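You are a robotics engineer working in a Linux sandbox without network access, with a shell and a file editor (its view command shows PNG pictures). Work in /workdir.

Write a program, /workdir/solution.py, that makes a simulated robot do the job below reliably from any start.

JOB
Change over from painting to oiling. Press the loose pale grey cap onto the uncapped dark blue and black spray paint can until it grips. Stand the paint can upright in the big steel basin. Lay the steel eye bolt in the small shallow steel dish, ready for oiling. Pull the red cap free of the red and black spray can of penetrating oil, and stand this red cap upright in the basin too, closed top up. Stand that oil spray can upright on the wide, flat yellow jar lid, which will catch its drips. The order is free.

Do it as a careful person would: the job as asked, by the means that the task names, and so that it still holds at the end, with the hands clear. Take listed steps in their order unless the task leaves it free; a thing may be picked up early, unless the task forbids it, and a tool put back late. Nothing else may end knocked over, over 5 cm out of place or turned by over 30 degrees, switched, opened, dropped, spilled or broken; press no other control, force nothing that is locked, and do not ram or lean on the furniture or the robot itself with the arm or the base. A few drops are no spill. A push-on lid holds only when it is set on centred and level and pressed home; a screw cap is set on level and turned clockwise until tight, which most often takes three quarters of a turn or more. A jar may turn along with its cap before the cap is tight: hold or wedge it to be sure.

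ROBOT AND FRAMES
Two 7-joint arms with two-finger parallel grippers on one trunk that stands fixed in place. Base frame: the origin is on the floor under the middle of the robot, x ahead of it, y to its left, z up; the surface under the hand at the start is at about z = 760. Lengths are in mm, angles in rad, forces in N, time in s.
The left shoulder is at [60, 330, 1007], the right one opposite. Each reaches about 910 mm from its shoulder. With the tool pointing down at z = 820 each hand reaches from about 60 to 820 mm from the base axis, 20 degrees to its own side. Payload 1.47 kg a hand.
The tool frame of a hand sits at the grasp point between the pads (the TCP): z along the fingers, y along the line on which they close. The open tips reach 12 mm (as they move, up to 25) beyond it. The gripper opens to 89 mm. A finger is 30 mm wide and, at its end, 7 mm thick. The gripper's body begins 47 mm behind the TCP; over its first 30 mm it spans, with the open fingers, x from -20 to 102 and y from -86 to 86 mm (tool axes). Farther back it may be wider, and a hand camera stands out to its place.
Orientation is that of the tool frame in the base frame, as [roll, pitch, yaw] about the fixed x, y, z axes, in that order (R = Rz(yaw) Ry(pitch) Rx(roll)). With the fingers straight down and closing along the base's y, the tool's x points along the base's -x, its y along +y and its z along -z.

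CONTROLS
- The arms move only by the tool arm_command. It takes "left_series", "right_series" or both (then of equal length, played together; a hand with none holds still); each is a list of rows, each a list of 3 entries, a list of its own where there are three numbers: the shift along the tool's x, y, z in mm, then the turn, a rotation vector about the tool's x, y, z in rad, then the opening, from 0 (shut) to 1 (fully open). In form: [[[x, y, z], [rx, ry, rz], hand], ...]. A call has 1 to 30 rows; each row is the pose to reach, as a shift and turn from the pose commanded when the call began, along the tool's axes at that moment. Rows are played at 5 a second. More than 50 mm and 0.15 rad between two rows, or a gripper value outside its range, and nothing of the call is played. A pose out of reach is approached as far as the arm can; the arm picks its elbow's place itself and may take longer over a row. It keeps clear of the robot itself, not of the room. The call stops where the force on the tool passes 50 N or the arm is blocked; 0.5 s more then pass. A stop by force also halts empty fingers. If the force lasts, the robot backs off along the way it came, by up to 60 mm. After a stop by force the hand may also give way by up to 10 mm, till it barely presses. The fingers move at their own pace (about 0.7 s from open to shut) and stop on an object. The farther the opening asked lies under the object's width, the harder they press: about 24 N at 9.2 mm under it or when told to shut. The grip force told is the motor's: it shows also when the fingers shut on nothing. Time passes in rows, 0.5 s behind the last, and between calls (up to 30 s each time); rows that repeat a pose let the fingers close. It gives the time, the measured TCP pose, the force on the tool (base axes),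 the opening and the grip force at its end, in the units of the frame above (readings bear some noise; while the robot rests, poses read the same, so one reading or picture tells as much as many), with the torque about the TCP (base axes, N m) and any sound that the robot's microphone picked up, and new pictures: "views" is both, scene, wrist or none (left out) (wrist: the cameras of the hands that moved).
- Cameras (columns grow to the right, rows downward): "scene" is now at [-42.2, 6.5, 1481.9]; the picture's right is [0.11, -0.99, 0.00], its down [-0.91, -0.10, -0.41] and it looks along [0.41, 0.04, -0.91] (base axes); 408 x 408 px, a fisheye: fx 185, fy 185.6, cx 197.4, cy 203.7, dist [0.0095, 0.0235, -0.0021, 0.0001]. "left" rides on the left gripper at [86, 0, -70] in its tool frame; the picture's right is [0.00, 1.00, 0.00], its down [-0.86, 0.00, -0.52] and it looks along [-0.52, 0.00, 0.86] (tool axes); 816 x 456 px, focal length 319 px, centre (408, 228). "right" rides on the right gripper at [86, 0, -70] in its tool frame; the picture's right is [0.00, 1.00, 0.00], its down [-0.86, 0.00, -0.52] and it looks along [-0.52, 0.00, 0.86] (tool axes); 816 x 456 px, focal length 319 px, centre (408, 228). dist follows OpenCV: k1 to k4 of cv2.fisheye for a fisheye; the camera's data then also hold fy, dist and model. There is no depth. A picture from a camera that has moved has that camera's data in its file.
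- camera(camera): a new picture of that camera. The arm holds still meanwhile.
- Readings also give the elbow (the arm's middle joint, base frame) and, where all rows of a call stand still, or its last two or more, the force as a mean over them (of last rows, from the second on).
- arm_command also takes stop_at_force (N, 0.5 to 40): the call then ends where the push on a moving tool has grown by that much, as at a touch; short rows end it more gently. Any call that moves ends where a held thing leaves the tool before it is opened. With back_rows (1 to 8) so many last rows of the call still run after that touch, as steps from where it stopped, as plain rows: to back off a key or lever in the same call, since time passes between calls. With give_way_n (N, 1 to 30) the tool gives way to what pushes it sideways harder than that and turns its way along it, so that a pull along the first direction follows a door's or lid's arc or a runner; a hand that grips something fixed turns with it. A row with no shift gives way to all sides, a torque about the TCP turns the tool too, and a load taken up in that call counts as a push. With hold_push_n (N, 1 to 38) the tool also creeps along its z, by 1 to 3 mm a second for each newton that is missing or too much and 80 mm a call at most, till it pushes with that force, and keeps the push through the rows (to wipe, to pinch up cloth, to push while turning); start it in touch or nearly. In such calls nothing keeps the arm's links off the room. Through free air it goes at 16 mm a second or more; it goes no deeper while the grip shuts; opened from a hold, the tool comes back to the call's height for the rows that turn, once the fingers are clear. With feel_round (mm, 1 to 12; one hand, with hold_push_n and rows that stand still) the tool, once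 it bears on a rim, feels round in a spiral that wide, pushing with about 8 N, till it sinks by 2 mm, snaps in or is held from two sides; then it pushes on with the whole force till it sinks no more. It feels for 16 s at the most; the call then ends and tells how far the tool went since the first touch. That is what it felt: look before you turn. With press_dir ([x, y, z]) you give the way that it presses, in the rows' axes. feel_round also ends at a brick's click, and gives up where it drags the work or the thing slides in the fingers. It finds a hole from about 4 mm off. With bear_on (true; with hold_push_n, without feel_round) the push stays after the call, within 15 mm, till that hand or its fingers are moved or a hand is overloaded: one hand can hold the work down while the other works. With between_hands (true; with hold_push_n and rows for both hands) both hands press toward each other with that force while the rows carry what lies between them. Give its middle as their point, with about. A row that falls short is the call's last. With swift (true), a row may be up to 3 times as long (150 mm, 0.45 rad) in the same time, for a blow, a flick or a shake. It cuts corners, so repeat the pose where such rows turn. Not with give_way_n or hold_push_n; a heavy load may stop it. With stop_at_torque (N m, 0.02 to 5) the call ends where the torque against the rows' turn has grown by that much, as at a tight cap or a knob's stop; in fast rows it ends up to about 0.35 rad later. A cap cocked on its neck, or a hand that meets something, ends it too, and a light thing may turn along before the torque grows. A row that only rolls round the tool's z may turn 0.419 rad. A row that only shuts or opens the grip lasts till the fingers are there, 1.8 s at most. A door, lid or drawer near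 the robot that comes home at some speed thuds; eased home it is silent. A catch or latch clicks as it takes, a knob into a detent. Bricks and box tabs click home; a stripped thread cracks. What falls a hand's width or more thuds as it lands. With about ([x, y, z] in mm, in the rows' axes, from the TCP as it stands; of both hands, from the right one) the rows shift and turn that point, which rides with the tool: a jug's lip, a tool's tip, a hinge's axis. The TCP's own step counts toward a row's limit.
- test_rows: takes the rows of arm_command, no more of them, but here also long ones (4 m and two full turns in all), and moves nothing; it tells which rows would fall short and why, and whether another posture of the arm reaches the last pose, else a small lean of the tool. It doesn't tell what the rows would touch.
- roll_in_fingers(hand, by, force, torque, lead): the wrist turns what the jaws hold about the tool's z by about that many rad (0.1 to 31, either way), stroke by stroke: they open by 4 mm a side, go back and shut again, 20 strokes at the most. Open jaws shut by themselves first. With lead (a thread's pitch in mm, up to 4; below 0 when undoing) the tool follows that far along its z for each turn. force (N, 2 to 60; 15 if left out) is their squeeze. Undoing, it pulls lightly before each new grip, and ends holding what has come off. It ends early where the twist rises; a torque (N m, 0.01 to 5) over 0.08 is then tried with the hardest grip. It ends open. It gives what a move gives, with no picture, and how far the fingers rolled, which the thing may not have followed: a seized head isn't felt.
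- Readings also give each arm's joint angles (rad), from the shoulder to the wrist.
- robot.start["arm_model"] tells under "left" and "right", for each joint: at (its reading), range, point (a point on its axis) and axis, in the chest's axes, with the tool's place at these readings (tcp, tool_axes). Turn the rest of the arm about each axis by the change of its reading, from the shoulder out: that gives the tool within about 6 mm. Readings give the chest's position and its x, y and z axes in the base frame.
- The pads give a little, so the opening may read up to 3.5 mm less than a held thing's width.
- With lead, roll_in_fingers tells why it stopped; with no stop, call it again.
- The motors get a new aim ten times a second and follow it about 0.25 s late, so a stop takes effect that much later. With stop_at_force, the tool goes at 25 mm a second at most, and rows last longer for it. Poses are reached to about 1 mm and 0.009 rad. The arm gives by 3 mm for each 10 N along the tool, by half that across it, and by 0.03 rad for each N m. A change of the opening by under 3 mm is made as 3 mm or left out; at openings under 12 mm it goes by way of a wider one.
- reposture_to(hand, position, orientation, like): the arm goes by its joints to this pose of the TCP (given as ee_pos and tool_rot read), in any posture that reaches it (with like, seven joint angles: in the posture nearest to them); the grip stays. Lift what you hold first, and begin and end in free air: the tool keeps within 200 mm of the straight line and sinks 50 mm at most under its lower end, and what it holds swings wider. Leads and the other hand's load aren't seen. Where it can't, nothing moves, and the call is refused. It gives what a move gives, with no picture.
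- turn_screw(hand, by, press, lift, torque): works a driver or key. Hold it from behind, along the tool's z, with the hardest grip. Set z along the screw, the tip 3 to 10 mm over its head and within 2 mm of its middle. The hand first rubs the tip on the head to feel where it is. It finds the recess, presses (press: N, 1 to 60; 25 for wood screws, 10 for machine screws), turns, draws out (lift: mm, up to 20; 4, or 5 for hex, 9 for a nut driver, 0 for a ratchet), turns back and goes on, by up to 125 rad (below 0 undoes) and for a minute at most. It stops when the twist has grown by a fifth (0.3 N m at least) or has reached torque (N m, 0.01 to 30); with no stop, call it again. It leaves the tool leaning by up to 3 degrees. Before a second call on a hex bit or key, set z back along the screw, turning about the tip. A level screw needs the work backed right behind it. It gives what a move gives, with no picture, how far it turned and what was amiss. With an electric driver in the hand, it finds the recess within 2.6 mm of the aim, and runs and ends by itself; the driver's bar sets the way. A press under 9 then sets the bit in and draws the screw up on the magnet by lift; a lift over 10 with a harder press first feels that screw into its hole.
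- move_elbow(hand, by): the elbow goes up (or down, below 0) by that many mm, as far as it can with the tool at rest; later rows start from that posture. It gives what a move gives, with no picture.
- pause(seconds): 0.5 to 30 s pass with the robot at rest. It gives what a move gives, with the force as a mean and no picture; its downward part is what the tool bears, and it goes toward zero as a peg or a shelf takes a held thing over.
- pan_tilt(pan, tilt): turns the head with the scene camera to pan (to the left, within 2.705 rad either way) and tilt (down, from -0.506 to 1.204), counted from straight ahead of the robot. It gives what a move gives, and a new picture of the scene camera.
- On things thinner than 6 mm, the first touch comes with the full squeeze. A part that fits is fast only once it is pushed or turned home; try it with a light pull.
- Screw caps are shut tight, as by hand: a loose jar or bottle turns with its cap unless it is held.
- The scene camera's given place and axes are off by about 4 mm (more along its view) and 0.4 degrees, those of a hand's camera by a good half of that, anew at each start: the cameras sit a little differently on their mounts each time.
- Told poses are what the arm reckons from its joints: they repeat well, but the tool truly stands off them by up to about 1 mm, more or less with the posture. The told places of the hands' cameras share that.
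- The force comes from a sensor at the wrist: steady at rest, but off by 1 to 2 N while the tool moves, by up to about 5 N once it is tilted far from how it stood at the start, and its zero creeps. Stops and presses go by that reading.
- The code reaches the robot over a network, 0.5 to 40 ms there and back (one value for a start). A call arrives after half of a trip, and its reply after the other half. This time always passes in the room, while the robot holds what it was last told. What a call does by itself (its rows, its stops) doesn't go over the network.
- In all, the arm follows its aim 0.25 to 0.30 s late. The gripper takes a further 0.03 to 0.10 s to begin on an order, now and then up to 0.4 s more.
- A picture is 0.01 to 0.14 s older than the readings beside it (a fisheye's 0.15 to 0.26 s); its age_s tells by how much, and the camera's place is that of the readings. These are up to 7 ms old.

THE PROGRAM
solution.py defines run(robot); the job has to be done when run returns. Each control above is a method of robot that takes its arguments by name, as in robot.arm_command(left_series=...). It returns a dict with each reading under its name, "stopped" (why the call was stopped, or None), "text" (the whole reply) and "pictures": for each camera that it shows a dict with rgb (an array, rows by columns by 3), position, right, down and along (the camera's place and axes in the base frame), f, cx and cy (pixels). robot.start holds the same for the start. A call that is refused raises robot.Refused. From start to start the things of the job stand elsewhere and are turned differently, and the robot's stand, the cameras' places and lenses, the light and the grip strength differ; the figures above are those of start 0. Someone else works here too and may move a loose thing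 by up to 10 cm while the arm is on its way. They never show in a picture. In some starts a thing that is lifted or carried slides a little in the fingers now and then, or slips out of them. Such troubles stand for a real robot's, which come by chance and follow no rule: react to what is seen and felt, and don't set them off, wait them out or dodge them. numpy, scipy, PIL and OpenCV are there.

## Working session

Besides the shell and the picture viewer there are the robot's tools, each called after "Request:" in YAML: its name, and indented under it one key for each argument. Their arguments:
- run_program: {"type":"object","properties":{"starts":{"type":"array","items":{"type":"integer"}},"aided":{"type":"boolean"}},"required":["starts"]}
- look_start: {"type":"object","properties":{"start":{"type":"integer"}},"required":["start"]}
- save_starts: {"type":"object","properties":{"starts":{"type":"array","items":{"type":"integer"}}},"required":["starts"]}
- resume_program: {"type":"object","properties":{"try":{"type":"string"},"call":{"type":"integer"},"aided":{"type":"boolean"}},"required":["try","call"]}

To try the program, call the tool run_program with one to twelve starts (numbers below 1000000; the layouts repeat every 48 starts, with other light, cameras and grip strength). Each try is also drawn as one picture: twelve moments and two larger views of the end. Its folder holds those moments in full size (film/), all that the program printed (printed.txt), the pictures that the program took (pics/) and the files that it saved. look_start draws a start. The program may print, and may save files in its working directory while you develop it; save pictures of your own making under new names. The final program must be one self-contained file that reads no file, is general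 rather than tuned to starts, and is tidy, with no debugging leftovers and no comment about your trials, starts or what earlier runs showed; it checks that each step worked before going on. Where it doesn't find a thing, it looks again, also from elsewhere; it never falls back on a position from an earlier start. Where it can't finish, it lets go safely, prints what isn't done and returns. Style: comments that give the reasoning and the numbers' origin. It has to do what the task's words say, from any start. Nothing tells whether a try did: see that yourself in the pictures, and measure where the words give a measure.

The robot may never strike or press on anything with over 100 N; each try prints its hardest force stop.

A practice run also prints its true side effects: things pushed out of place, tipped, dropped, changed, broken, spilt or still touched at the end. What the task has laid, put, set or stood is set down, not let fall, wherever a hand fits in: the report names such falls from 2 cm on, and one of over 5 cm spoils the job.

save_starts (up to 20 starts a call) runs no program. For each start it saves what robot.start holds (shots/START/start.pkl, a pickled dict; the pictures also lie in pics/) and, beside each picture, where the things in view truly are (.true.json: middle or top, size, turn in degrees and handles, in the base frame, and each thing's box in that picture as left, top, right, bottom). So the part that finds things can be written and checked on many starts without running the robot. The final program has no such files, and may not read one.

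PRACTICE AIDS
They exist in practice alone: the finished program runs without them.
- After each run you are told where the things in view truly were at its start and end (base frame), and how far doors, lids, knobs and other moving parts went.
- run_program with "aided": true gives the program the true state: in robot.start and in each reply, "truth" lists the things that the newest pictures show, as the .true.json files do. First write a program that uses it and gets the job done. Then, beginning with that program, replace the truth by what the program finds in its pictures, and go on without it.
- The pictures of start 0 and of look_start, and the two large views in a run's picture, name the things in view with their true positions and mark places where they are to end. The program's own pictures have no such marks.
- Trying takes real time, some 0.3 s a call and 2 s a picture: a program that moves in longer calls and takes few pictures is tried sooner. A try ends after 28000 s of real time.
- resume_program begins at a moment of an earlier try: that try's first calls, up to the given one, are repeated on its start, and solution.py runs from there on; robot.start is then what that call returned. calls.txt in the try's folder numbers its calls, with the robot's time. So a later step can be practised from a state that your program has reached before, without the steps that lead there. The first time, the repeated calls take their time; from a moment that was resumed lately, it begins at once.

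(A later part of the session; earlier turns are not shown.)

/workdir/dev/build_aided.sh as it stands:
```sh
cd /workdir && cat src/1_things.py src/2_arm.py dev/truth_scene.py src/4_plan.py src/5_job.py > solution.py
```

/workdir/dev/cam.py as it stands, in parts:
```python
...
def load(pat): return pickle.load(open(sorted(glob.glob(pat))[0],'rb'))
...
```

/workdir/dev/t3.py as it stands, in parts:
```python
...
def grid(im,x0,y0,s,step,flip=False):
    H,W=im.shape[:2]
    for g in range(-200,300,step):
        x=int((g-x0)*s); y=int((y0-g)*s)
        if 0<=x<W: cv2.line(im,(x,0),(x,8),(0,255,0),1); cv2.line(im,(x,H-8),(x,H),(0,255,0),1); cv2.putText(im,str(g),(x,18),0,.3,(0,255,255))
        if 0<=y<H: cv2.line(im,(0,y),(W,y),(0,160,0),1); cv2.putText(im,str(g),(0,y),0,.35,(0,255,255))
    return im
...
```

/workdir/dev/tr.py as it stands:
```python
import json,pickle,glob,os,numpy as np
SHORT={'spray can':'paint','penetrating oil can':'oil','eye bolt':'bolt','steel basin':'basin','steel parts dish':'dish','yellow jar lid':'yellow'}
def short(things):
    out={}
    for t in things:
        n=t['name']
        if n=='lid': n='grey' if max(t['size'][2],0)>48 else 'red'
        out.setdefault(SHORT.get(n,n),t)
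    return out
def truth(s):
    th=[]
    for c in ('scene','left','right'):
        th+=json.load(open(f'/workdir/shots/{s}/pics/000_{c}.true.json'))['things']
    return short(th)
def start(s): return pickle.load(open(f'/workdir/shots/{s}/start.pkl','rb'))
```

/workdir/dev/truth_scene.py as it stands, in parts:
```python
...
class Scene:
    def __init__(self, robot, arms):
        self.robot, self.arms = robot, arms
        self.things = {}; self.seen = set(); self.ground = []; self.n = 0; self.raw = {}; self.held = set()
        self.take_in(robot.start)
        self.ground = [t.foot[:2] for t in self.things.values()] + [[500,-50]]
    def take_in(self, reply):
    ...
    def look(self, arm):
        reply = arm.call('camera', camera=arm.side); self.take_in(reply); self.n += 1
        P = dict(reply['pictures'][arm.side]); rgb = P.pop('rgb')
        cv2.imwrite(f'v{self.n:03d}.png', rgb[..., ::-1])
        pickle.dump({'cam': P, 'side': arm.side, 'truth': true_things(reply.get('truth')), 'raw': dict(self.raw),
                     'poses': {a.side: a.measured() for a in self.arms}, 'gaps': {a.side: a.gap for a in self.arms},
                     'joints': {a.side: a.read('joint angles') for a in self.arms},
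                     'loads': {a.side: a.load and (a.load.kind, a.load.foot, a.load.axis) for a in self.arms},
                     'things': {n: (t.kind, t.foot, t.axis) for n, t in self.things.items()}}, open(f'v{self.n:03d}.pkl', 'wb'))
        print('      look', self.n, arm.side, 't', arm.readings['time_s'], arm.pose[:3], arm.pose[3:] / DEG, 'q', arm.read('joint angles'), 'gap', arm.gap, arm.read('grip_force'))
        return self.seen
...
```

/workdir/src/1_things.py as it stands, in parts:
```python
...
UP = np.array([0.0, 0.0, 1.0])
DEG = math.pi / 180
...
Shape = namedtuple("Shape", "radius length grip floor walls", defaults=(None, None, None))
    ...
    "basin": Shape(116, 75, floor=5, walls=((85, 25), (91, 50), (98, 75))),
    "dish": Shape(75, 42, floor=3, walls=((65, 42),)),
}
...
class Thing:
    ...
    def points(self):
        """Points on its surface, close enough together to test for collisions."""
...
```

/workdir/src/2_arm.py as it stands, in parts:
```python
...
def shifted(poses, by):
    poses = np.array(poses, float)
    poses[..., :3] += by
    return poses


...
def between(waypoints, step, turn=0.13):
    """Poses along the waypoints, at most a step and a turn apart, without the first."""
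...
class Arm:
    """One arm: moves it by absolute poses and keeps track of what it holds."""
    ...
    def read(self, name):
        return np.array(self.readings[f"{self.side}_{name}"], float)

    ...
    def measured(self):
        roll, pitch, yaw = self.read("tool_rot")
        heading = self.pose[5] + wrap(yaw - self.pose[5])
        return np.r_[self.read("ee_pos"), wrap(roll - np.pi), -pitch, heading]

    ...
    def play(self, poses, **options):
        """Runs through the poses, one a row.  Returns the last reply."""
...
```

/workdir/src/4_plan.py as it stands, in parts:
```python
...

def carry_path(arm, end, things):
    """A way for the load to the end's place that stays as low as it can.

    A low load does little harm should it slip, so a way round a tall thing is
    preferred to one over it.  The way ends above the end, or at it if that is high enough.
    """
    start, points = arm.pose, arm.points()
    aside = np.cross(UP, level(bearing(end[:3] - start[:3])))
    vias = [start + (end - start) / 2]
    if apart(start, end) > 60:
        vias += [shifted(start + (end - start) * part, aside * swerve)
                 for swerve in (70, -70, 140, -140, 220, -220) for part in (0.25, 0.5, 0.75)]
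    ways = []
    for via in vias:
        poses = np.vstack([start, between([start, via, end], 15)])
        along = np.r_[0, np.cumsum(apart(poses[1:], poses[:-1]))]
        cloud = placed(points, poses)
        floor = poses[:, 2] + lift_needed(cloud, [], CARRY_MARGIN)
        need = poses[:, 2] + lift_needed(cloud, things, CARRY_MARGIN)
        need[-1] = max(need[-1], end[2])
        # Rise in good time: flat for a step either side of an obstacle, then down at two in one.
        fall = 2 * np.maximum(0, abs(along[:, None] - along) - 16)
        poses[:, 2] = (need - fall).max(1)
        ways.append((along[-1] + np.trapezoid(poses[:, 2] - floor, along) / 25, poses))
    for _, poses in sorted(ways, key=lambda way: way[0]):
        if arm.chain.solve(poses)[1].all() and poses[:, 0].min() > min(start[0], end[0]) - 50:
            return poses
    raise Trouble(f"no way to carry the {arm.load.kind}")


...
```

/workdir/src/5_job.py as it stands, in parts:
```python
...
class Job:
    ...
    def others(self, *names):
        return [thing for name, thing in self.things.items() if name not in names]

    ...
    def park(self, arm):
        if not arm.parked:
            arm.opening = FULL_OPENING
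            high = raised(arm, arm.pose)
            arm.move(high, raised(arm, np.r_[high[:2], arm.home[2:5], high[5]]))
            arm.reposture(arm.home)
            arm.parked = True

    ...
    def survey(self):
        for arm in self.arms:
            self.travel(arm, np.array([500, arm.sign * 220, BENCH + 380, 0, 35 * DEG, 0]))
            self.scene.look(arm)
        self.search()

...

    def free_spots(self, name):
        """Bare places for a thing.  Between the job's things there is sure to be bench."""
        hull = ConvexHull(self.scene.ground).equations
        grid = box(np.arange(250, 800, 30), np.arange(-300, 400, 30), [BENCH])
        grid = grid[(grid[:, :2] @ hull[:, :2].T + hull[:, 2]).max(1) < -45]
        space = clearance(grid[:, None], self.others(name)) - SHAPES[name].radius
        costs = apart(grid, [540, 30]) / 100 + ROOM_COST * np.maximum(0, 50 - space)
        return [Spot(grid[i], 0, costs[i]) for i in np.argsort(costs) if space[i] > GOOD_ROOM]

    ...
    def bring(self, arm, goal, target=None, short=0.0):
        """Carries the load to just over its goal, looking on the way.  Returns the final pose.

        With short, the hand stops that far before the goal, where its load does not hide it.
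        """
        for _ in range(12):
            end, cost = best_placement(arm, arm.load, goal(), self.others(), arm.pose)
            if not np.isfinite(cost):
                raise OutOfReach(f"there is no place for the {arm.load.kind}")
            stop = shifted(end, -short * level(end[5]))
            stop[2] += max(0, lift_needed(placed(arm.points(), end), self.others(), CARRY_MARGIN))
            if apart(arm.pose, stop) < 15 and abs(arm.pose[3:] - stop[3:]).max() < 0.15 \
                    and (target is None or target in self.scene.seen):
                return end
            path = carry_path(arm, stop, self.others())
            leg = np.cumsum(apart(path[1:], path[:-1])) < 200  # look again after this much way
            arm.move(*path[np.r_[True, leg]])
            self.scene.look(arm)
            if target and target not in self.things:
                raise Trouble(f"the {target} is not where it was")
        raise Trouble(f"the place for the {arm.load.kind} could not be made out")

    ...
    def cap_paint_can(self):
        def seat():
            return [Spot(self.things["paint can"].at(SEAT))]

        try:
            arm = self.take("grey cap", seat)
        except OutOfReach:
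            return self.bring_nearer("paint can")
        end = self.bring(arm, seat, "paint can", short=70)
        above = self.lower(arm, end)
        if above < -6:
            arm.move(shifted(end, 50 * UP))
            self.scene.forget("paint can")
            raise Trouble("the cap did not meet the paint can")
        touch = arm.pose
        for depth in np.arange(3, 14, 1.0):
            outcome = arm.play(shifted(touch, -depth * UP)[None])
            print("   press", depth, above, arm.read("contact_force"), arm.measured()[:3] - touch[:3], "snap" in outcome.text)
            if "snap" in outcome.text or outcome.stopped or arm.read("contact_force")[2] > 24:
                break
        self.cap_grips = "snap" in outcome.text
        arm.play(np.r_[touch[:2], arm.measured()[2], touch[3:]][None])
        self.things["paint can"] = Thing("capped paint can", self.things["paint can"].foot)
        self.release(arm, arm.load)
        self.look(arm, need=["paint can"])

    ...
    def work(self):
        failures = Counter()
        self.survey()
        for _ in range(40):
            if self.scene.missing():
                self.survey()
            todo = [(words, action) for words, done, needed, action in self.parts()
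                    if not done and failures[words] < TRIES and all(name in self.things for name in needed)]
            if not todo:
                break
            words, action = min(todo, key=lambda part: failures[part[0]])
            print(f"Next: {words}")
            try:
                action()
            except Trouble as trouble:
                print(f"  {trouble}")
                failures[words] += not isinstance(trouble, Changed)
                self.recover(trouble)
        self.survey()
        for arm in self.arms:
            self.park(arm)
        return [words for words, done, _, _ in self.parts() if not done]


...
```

```bash
cd /workdir && cut -c1-420 runs/009_start3/calls.txt; head -30 runs/009_start0/printed.txt | cut -c1-200; python - <<'E'
import sys; sys.path.insert(0,'dev')
from tr import *
s=start(3); print({k:v for k,v in s.items() if k not in('pictures','text','arm_model')}); print(s['arm_model'])
E
```

```text
1 1.7 s arm_command
2 4.7 s reposture_to
3 8.8 s arm_command
4 9.6 s arm_command
5 10.3 s arm_command
6 11.1 s arm_command
      look 1 left t 11.7 [ 500.  220. 1140.] [ 0. 35.  0.] q [ 0.2 -0.5  0.1  2.3 -0.2  0.8  0.4] gap 88.7 0.0
      look 2 right t 16.8 [ 500. -220. 1140.] [ 0. 35.  0.] q [-0.6 -0.7  0.6  2.2  0.4  0.9 -0.1] gap 88.7 0.1
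Next: pull the red cap off the oil can
      look 3 left t 23.0 [ 680.3  237.1 1140. ] [  0.  78. -85.] q [-0.1  0.5 -0.2  1.3  1.4  1.7 -1.9] gap 88.7 0.0
      look 4 left t 25.8 [680.3 237.1 868.7] [  0.  78. -85.] q [-0.1  0.9 -0.1  1.4  1.4  1.6 -2.4] gap 88.7 0.0
      look 5 right t 32.8 [679.   84.9 992.6] [ 0. 30. 75.] q [ 0.2  0.8  0.5  1.1  0.   1.  -0.8] gap 88.7 0.1
      look 6 right t 51.1 [525.8  52.8 813. ] [ 0. 30. 54.] q [ 0.3  0.5  0.4  2.1  0.1  0.  -0.4] gap 66.1 23.9
      look 7 right t 55.1 [ 609.5 -119.3  855.7] [ 0.  30.  24.9] q [ 0.3  0.3  0.1  2.2  0.1  0.1 -0.2] gap 66.1 23.5
      look 8 right t 58.7 [ 561.9 -279.8  859.9] [ 0. 30. -0.] q [ 0.4  0.1 -0.4  2.5 -0.3  0.   0.4] gap 66.1 24.3
      look 9 right t 67.9 [ 519.1 -279.9  865.9] [ 0.  30.   0.1] q [ 1.  -0.1 -1.   2.6 -0.9  0.1  0.8] gap 88.7 0.0
Next: stand the oil can on the yellow lid
      look 10 left t 77.0 [661.9 133.5 962.9] [  0.  20. -15.] q [-0.3  0.4  0.7  1.8 -0.4  0.8  0.3] gap 88.7 0.0
      look 11 left t 85.2 [629.6 300.1 916. ] [ 0.  19.9 -0. ] q [-0.5  0.2  0.6  2.1 -0.2  0.5  0.2] gap 66.1 24.6
      look 12 left t 92.5 [600.9 300.4 980. ] [-0.2 19.7  0.3] q [-0.6  0.   0.7  2.1 -0.1  0.7  0.1] gap 88.7 0.0
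Next: press the grey cap onto the paint can
      look 13 right t 99.2 [ 424.8  -64.5 1001.8] [ 0. 20. 30.] q [-0.3 -0.5  0.9  2.4  0.5  0.8 -0.3] gap 88.7 0.0
      look 14 right t 100.7 [424.8 -64.5 871.4] [ 0. 20. 30.] q [-0.5 -0.2  1.2  2.6  0.4  0.3 -0.2] gap 88.7 0.1
      look 15 right t 111.0 [626.1 -29.4 984.7] [ 0. 20. 30.] q [-1.9 -0.5  2.3  1.7  0.5  0.8 -0.3] gap 64.7 24.4
   press 3.0 1.4001749445125142 [1.4 0.8 3.3] [-0.3 -0.1 -0.2] False
   press 4.0 1.4001749445125142 [1.4 0.8 4.5] [-0.3 -0.1 -0.2] False
   press 5.0 1.4001749445125142 [1.  0.6 5.6] [-0.3 -0.1 -0.2] False
   press 6.0 1.4001749445125142 [0.6 0.4 6.8] [-0.3  0.  -0.3] False
   press 7.0 1.4001749445125142 [0.1 0.3 7.9] [-0.2  0.  -0.3] False
   press 8.0 1.4001749445125142 [0.2 0.3 7.9] [-0.2  0.  -0.3] False
   press 9.0 1.4001749445125142 [-0.3  0.3  9.1] [-0.2  0.1 -0.3] False
   press 10.0 1.4001749445125142 [-0.8  0.1 10.2] [-0.1  0.2 -0.4] False
   press 11.0 1.4001749445125142 [-1.1 -0.1 11.2] [ 0.   0.3 -0.4] False
   press 12.0 1.4001749445125142 [-1.6 -0.3 12.2] [ 0.3  0.4 -0.5] False
   press 13.0 1.4001749445125142 [-2.  -0.2 12.2] [ 0.2  0.2 -1.5] True
      look 16 right t 130.4 [ 662.9   -9.  1017. ] [ 0.  20.  30.1] q [-2.1 -0.6  2.3  1.4  0.6  1.  -0.3] gap 88.7 0.0
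{'stopped': None, 'time_s': 0.0, 'left_ee_pos': [365.5, 139.3, 1131.6], 'left_tool_rot': [3.142, 0.0, 3.14], 'left_contact_force': [0.0, 0.0, 0.0], 'left_ft_torque': [0.0, 0.0, 0.0], 'left_finger_gap': 88.9, 'left_grip_force': 0.0, 'left_joint angles': [1.213, -0.438, -0.483, 1.934, -0.199, 1.6, -2.381], 'left_elbow': [54.0, 416.1, 1292.0], 'right_ee_pos': [368.3, -133.4, 1154.1], 'right_tool_rot': [3.141, 0.0, 3.14], 'right_contact_force': [0.0, 0.0, 0.0], 'right_ft_torque': [0.0, 0.0, 0.0], 'right_finger_gap': 88.9, 'right_grip_force': 0.3, 'right_joint angles': [1.016, -0.361, -0.339, 1.838, -0.117, 1.646, -2.452], 'right_elbow': [43.9, -388.0, 1299.0], 'chest position': [0.0, -0.1, 1007.0], 'chest axes': [[1.0, -0.0002, 0.0], [0.0002, 1.0, 0.0], [0.0, 0.0, 1.0]], 'head pan, tilt': [-0.023, 0.616]}
{'left': {'at': [1.21213, -0.43895, -0.48346, 1.93348, -0.19897, 1.60117, -2.38115], 'range': [[-3.05433, 3.05433], [-2.02458, 2.05949], [-3.05433, 3.05433], [-0.05236, 3.15905], [-3.05433, 3.05433], [-1.65806, 3.10669], [-3.05433, 3.05433]], 'point': [[60.0, 330.0, 0.0], [60.0, 330.0, 0.0], [16.3, 446.6, 265.2], [53.9, 415.8, 285.0], [310.4, 192.0, 371.4], [310.4, 192.0, 371.4], [365.4, 139.5, 274.4]], 'axis': [[0.0, 0.0, -1.0], [0.9364, 0.351, 0.0], [0.1492, -0.3979, -0.9052], [0.6814, 0.7047, -0.1975], [-0.7228, 0.6903, -0.0306], [0.6907, 0.7232, 0.0], [-0.0002, 0.0001, 1.0]], 'slides': [False, False, False, False, False, False, False], 'tcp': [365.4, 139.5, 124.6], 'tool_axes': [[-1.0, 0.002, -0.0002], [0.002, 1.0, -0.0001], [0.0002, -0.0001, -1.0]]}, 'right': {'at': [1.01526, -0.36163, -0.33842, 1.83836, -0.11764, 1.64585, -2.45166], 'range': [[-3.05433, 3.05433], [-2.02458, 2.05949], [-3.05433, 3.05433], [-0.05236, 3.15905], [-3.05433, 3.05433], [-1.65806, 3.10669], [-3.05433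, 3.05433]], 'point': [[60.0, -330.0, 0.0], [60.0, -330.0, 0.0], [5.3, -418.1, 274.1], [44.6, -387.9, 291.6], [309.7, -181.6, 393.9], [309.7, -181.6, 393.9], [368.4, -133.4, 296.8]], 'axis': [[0.0, 0.0, 1.0], [-0.8496, 0.5274, 0.0], [-0.1866, -0.3005, 0.9353], [-0.6376, 0.7614, 0.1175], [0.7702, 0.6334, 0.0746], [-0.6352, 0.7723, 0.0004], [-0.0005, 0.0001, -1.0]], 'slides': [False, False, False, False, False, False, False], 'tcp': [368.3, -133.3, 147.0], 'tool_axes': [[-1.0, 0.0016, 0.0006], [0.0016, 1.0, 0.0001], [-0.0005, 0.0001, -1.0]]}}
```

View /workdir/runs/009_start0/film.png

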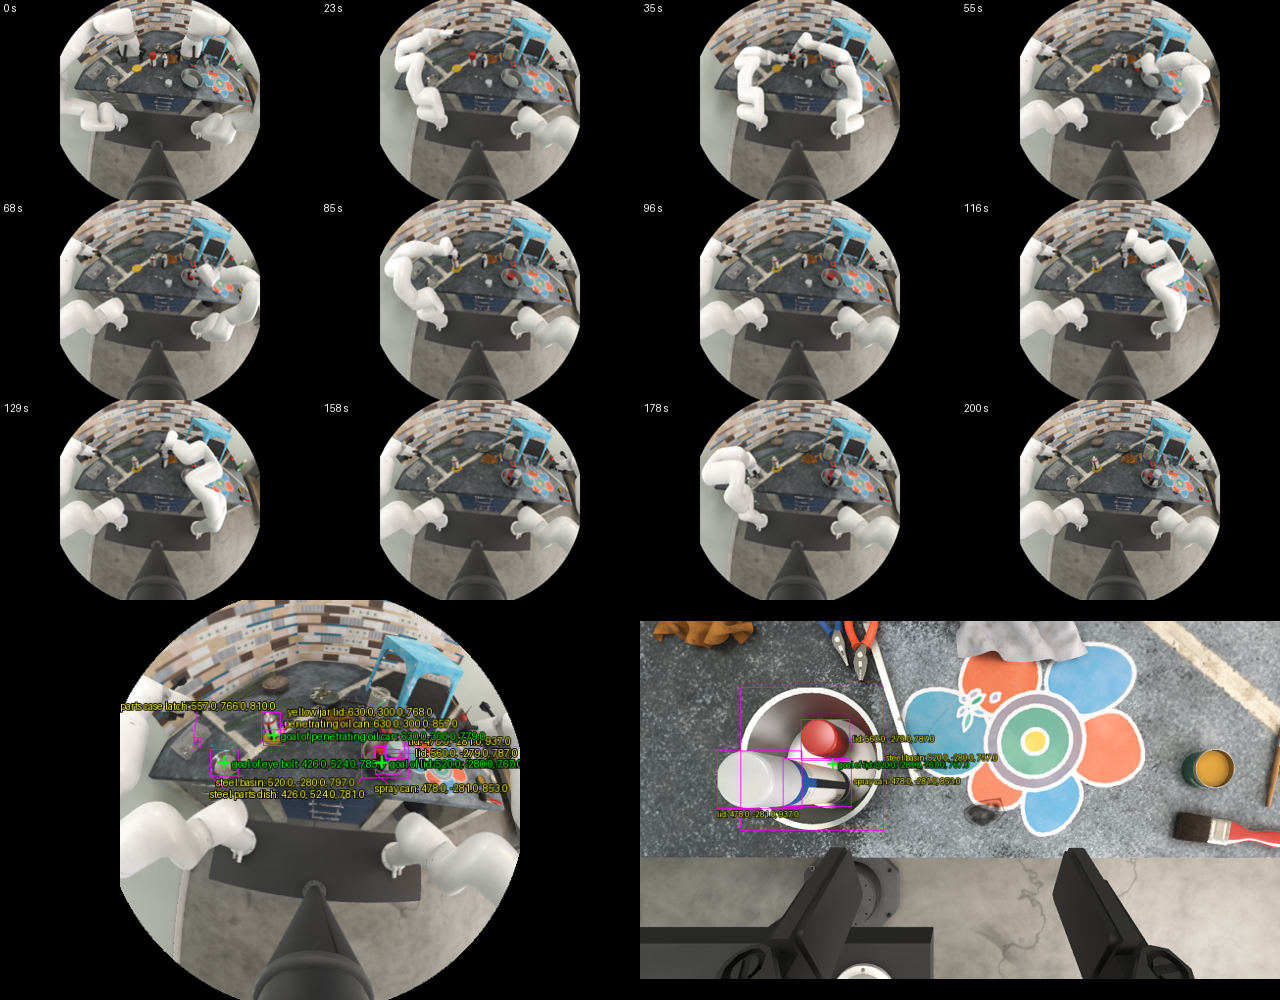

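```bash
cd /workdir && python - <<'E'
p='src/1_things.py'; s=open(p).read()
s=s.replace("Shape(75, 42, floor=3, walls=((65, 42),))","Shape(75, 42, floor=14, walls=((65, 42),))")
open(p,'w').write(s)
p='src/4_plan.py'; s=open(p).read()
s=s.replace("def carry_path(arm, end, things):","def carry_path(arm, end, things, inland):")
s=s.replace('''    ways = []
    for via in vias:''','''    ways = []
    for via in vias[:1] + [via for via in vias[1:] if inland(via) > 20]:''')
s=s.replace(" and poses[:, 0].min() > min(start[0], end[0]) - 50:",":")
open(p,'w').write(s)
p='src/5_job.py'; s=open(p).read()
s=s.replace('''        hull = ConvexHull(self.scene.ground).equations
''','')
s=s.replace('''(grid[:, :2] @ hull[:, :2].T + hull[:, 2]).max(1) < -45]''','''self.inland(grid) > 45]''')
s=s.replace('''    def free_spots(self, name):
        """Bare places for a thing.  Between the job's things there is sure to be bench."""''','''    def inland(self, points):
        """How far inside the area that the job's things span; there the bench is sure to be bare."""
        sides = ConvexHull(self.scene.ground).equations
        return -(points[..., :2] @ sides[:, :2].T + sides[:, 2]).max(-1)

    def free_spots(self, name):
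        """Bare places for a thing, the best first."""''')
s=s.replace("carry_path(arm, stop, self.others())","carry_path(arm, stop, self.others(), self.inland)")
s=s.replace('''        self.survey()
        for _ in range(40):''','''        for arm in self.arms:
            self.park(arm)
        self.survey()
        for _ in range(40):''')
a=s.index("        for depth in np.arange(3, 14, 1.0):"); b=s.index('        self.cap_grips = "snap"')
s=s[:a]+'''        outcome = arm.play(between([touch, shifted(touch, -24 * UP)], 1.5), stop_at_force=17)
        print("   press", above, arm.read("contact_force"), arm.measured()[:3] - touch[:3], "snap" in outcome.text, outcome.stopped, arm.read("grip_force"))
'''+s[b:]
s=s.replace('''        arm.play(np.r_[touch[:2], arm.measured()[2], touch[3:]][None])
''','')
open(p,'w').write(s)
p='dev/truth_scene.py'; s=open(p).read()
s=s.replace("self.ground = [t.foot[:2] for t in self.things.values()] + [[500,-50]]","self.ground = [p[:2] for t in self.things.values() for p in t.points()] + [[500,-50]]")
s=s.replace("        print('      look',","        if 0: print('      look',")
open(p,'w').write(s)
E
sh dev/build_aided.sh
```

```text
(no output)
```

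Request:
run_program:
  starts: [1,3,6,21]
  aided: true

```text
start 1: the program ran to its end; ended at 177 s after 121 calls; force stops 0; side effects: none; picture: runs/010_start1/film.png
truly, at the start (base frame, mm): spray can middle [674.0, -56.0, 849.0], turned -114.0 degrees; steel basin middle [520.0, -280.0, 797.0], turned -90.0 degrees; eye bolt middle [533.0, 160.0, 764.0], turned 169.0 degrees; steel parts dish middle [468.0, 502.0, 781.0], turned -143.0 degrees; penetrating oil can middle [630.0, 65.0, 841.0], turned -121.0 degrees; lid middle [630.0, 65.0, 913.0], turned -121.0 degrees; yellow jar lid middle [630.0, 300.0, 768.0], turned -90.0 degrees; lid middle [450.0, -50.0, 786.0], turned -90.0 degrees; pry bar middle [658.0, -388.0, 767.0], turned -162.0 degrees
truly, at the end (base frame, mm): spray can middle [555.0, -258.0, 853.0], turned -128.0 degrees; steel basin middle [520.0, -280.0, 797.0], turned -90.0 degrees; eye bolt middle [468.0, 502.0, 778.0], turned -165.0 degrees; steel parts dish middle [468.0, 502.0, 781.0], turned -143.0 degrees; penetrating oil can middle [631.0, 300.0, 857.0], turned -106.0 degrees; lid middle [483.0, -302.0, 787.0], turned 177.0 degrees; yellow jar lid middle [630.0, 300.0, 768.0], turned -90.0 degrees; lid middle [555.0, -258.0, 937.0], turned -108.0 degrees; parts case latch middle [557.0, 766.0, 810.0], turned to -0.0 degrees (shut 0.0, open 90.0)
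truly, parts that move: parts case latch turns from 0 (shut) to 90 (open) degrees: -0 at the start, -0 to -0 on the way, -0 at the end; top middle drawer unit drawer slides from 0 (shut) to 455 (open) mm: 0 at the start, 0 to 0 on the way, 0 at the end; green motor shaft turns from 0 (shut) to 360 (open) degrees: -0 at the start, -0 to -0 on the way, -0 at the end; second middle drawer unit drawer slides from 0 (shut) to 455 (open) mm: 0 at the start, 0 to 0 on the way, 0 at the end; blue pliers handle turns from 0 (shut) to 32 (open) degrees: 0 at the start, 0 to 0 on the way, 0 at the end; red pliers handle turns from 0 (shut) to 32 (open) degrees: -0 at the start, -0 to -0 on the way, -0 at the end; third middle drawer unit drawer slides from 0 (shut) to 455 (open) mm: 0 at the start, 0 to 0 on the way, 0 at the end; top left drawer unit drawer slides from 0 (shut) to 455 (open) mm: 0 at the start, 0 to 0 on the way, 0 at the end
Next: pull the red cap off the oil can
Next: stand the oil can on the yellow lid
Next: press the grey cap onto the paint can
   press 1.597387824696625 [ 0.1 -0.5  0.8] [ 1.   0.4 -1.4] True stopped in row 12 (right hand): the force on the tool changed by as much as was asked; the commanded pose now lies on the row's line, as far along as the tool got 28.1
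Next: stand the paint can in the basin
Next: lay the eye bolt in the dish
The job is done.

start 3: the program ran to its end; ended at 233 s after 161 calls; force stops 0; side effects: none; picture: runs/010_start3/film.png
truly, at the start (base frame, mm): spray can middle [712.0, -92.0, 849.0], turned -150.0 degrees; steel basin middle [620.0, -280.0, 797.0], turned -90.0 degrees; eye bolt middle [599.0, 66.0, 764.0], turned 128.0 degrees; steel parts dish middle [550.0, 346.0, 781.0], turned 57.0 degrees; penetrating oil can middle [703.0, 57.0, 841.0], turned 96.0 degrees; lid middle [703.0, 57.0, 913.0], turned 96.0 degrees; yellow jar lid middle [730.0, 300.0, 768.0], turned -90.0 degrees; lid middle [550.0, -50.0, 786.0], turned -90.0 degrees
truly, at the end (base frame, mm): spray can middle [578.0, -280.0, 853.0], turned -150.0 degrees; steel basin middle [620.0, -280.0, 797.0], turned -90.0 degrees; eye bolt middle [550.0, 347.0, 778.0], turned -180.0 degrees; steel parts dish middle [550.0, 346.0, 781.0], turned 57.0 degrees; penetrating oil can middle [730.0, 300.0, 857.0], turned 120.0 degrees; lid middle [662.0, -280.0, 787.0], turned 17.0 degrees; yellow jar lid middle [730.0, 300.0, 768.0], turned -90.0 degrees; lid middle [578.0, -280.0, 937.0], turned -91.0 degrees
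truly, parts that move: top middle drawer unit drawer slides from 0 (shut) to 455 (open) mm: 0 at the start, 0 to 0 on the way, 0 at the end; green motor shaft turns from 0 (shut) to 360 (open) degrees: -0 at the start, -0 to -0 on the way, -0 at the end; second middle drawer unit drawer slides from 0 (shut) to 455 (open) mm: 0 at the start, 0 to 0 on the way, 0 at the end; blue pliers handle turns from 0 (shut) to 32 (open) degrees: 0 at the start, 0 to 0 on the way, 0 at the end; red pliers handle turns from 0 (shut) to 32 (open) degrees: -0 at the start, -0 to -0 on the way, -0 at the end; third middle drawer unit drawer slides from 0 (shut) to 455 (open) mm: 0 at the start, 0 to 0 on the way, 0 at the end; parts case latch turns from 0 (shut) to 90 (open) degrees: -0 at the start, -0 to -0 on the way, -0 at the end; top left drawer unit drawer slides from 0 (shut) to 455 (open) mm: 0 at the start, 0 to 0 on the way, 0 at the end
Next: pull the red cap off the oil can
Next: stand the oil can on the yellow lid
Next: press the grey cap onto the paint can
   press 1.701232402631831 [-0.5 -0.1 -0.2] [ 1.5  1.1 -2.1] True stopped in row 14 (right hand): the force on the tool changed by as much as was asked; the commanded pose now lies on the row's line, as far along as the tool got 22.3
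Next: stand the paint can in the basin
Next: lay the eye bolt in the dish
  the eye bolt slipped from the fingers
Next: lay the eye bolt in the dish
  the eye bolt slipped from the fingers
Next: lay the eye bolt in the dish
The job is done.

start 6: the program ran to its end; ended at 207 s after 142 calls; force stops 0; side effects: none; picture: runs/010_start6/film.png
truly, at the start (base frame, mm): spray can middle [674.0, 20.0, 849.0], turned 105.0 degrees; steel basin middle [620.0, -280.0, 797.0], turned -90.0 degrees; eye bolt middle [534.0, 214.0, 764.0], turned -6.0 degrees; steel parts dish middle [548.0, 357.0, 781.0], turned 57.0 degrees; penetrating oil can middle [749.0, 119.0, 841.0], turned 74.0 degrees; lid middle [749.0, 119.0, 913.0], turned 74.0 degrees; yellow jar lid middle [730.0, 300.0, 768.0], turned -90.0 degrees; lid middle [550.0, -50.0, 786.0], turned -90.0 degrees
truly, at the end (base frame, mm): spray can middle [657.0, -258.0, 853.0], turned 88.0 degrees; steel basin middle [620.0, -280.0, 797.0], turned -90.0 degrees; eye bolt middle [599.0, 439.0, 778.0], turned 0.0 degrees; steel parts dish middle [599.0, 440.0, 781.0], turned 56.0 degrees; penetrating oil can middle [730.0, 301.0, 857.0], turned 95.0 degrees; lid middle [585.0, -301.0, 787.0], turned 19.0 degrees; yellow jar lid middle [730.0, 300.0, 768.0], turned -90.0 degrees; lid middle [657.0, -258.0, 937.0], turned -108.0 degrees
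truly, parts that move: top middle drawer unit drawer slides from 0 (shut) to 455 (open) mm: 0 at the start, 0 to 0 on the way, 0 at the end; second middle drawer unit drawer slides from 0 (shut) to 455 (open) mm: 0 at the start, 0 to 0 on the way, 0 at the end; blue pliers handle turns from 0 (shut) to 32 (open) degrees: 0 at the start, 0 to 0 on the way, 0 at the end; red pliers handle turns from 0 (shut) to 32 (open) degrees: -0 at the start, -0 to -0 on the way, -0 at the end; third middle drawer unit drawer slides from 0 (shut) to 455 (open) mm: 0 at the start, 0 to 0 on the way, 0 at the end; top left drawer unit drawer slides from 0 (shut) to 455 (open) mm: 0 at the start, 0 to 0 on the way, 0 at the end; parts case lid turns from 0 (shut) to 115 (open) degrees: -0 at the start, -0 to -0 on the way, -0 at the end; second left drawer unit drawer slides from 0 (shut) to 455 (open) mm: 0 at the start, 0 to 0 on the way, 0 at the end
Next: pull the red cap off the oil can
Next: pull the red cap off the oil can
Next: stand the oil can on the yellow lid
Next: press the grey cap onto the paint can
   press 1.6997358871853976 [-1.  -0.4  0.5] [ 1.   2.  -7.4] True stopped in row 16 (right hand): the force on the tool changed by as much as was asked; the commanded pose now lies on the row's line, as far along as the tool got 20.8
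Next: stand the paint can in the basin
Next: lay the eye bolt in the dish
      MOVED dish [548. 357. 760.] [599. 440. 760.] t 183.9 [array([556.9, 357.1, 818.4]), array([ 420., -520., 1140.])]
The job is done.

start 21: the program ran to its end; ended at 225 s after 157 calls; force stops 0; side effects: none; picture: runs/010_start21/film.png
truly, at the start (base frame, mm): spray can middle [621.0, 180.0, 849.0], turned -109.0 degrees; steel basin middle [620.0, -230.0, 797.0], turned -90.0 degrees; eye bolt middle [509.0, 267.0, 764.0], turned 172.0 degrees; steel parts dish middle [533.0, 582.0, 781.0], turned 179.0 degrees; penetrating oil can middle [817.0, 173.0, 841.0], turned 172.0 degrees; lid middle [817.0, 173.0, 913.0], turned 172.0 degrees; yellow jar lid middle [730.0, 350.0, 768.0], turned -90.0 degrees; lid middle [550.0, 0.0, 786.0], turned -90.0 degrees
truly, at the end (base frame, mm): spray can middle [577.0, -232.0, 853.0], turned -139.0 degrees; steel basin middle [620.0, -230.0, 797.0], turned -90.0 degrees; eye bolt middle [533.0, 582.0, 778.0], turned -150.0 degrees; steel parts dish middle [533.0, 582.0, 781.0], turned 179.0 degrees; penetrating oil can middle [730.0, 349.0, 857.0], turned -172.0 degrees; lid middle [662.0, -231.0, 787.0], turned 98.0 degrees; yellow jar lid middle [730.0, 350.0, 768.0], turned -90.0 degrees; lid middle [577.0, -232.0, 937.0], turned -105.0 degrees
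truly, parts that move: top middle drawer unit drawer slides from 0 (shut) to 455 (open) mm: 0 at the start, 0 to 0 on the way, 0 at the end; second middle drawer unit drawer slides from 0 (shut) to 455 (open) mm: 0 at the start, 0 to 0 on the way, 0 at the end; blue pliers handle turns from 0 (shut) to 32 (open) degrees: 0 at the start, 0 to 0 on the way, 0 at the end; red pliers handle turns from 0 (shut) to 32 (open) degrees: -0 at the start, -0 to -0 on the way, -0 at the end; parts case latch turns from 0 (shut) to 90 (open) degrees: -0 at the start, -0 to -0 on the way, -0 at the end; top left drawer unit drawer slides from 0 (shut) to 455 (open) mm: 0 at the start, 0 to 0 on the way, 0 at the end; parts case lid turns from 0 (shut) to 115 (open) degrees: -0 at the start, -0 to -0 on the way, -0 at the end; second left drawer unit drawer slides from 0 (shut) to 455 (open) mm: 0 at the start, 0 to 0 on the way, 0 at the end
Next: pull the red cap off the oil can
  there is no room to hold the oil can from the side
Next: press the grey cap onto the paint can
   press 2.0994626129629523 [-0.6  0.1  0.1] [ 0.3 -0.5 -1.5] True stopped in row 10 (left hand): the force on the tool changed by as much as was asked; the commanded pose now lies on the row's line, as far along as the tool got 28.2
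Next: stand the paint can in the basin
  no way to carry the capped paint can
Next: lay the eye bolt in the dish
Next: pull the red cap off the oil can
Next: pull the red cap off the oil can
Next: stand the oil can on the yellow lid
Next: stand the paint can in the basin
The job is done.
```

```bash
cd /workdir && cat > dev/log.py <<'E'
import re as _re, sys as _sys
np.set_printoptions(precision=1, suppress=True, linewidth=200)
_log = open('log.txt', 'w'); _call = Arm.call; _n = [0]
def _logged(self, control, **a):
    r = _call(self, control, **a); _n[0] += 1
    f = _sys._getframe(1); chain = []
    while f and len(chain) < 5: chain.append(f.f_code.co_name); f = f.f_back
    rows = a.get(self.side + '_series', [])
    heard = _re.findall(r'heard: [a-z, ]*', r.get('text', ''))
    m = self.measured()
    print(_n[0], f"t{r['time_s']}", self.side[0], control[:6], len(rows), '<'.join(c for c in chain if c not in ('play',)), m[:3], (m[3:] / DEG).round(), 'F', self.read('contact_force'), 'gap', self.gap, self.read('grip_force'),
          self.load.kind if self.load else '-', heard or '', (r['stopped'] or '')[:90], file=_log, flush=True)
    return r
Arm.call = _logged


E
cat > dev/build_aided.sh <<'E'
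cd /workdir && cat src/1_things.py src/2_arm.py dev/log.py dev/truth_scene.py src/4_plan.py src/5_job.py > solution.py
E
sed -i 's/, "snap" in outcome.text, outcome.stopped, arm.read("grip_force"))/, "snap" in outcome.text, arm.read("grip_force"))/' src/5_job.py
sh dev/build_aided.sh
```

```text
(no output)
```

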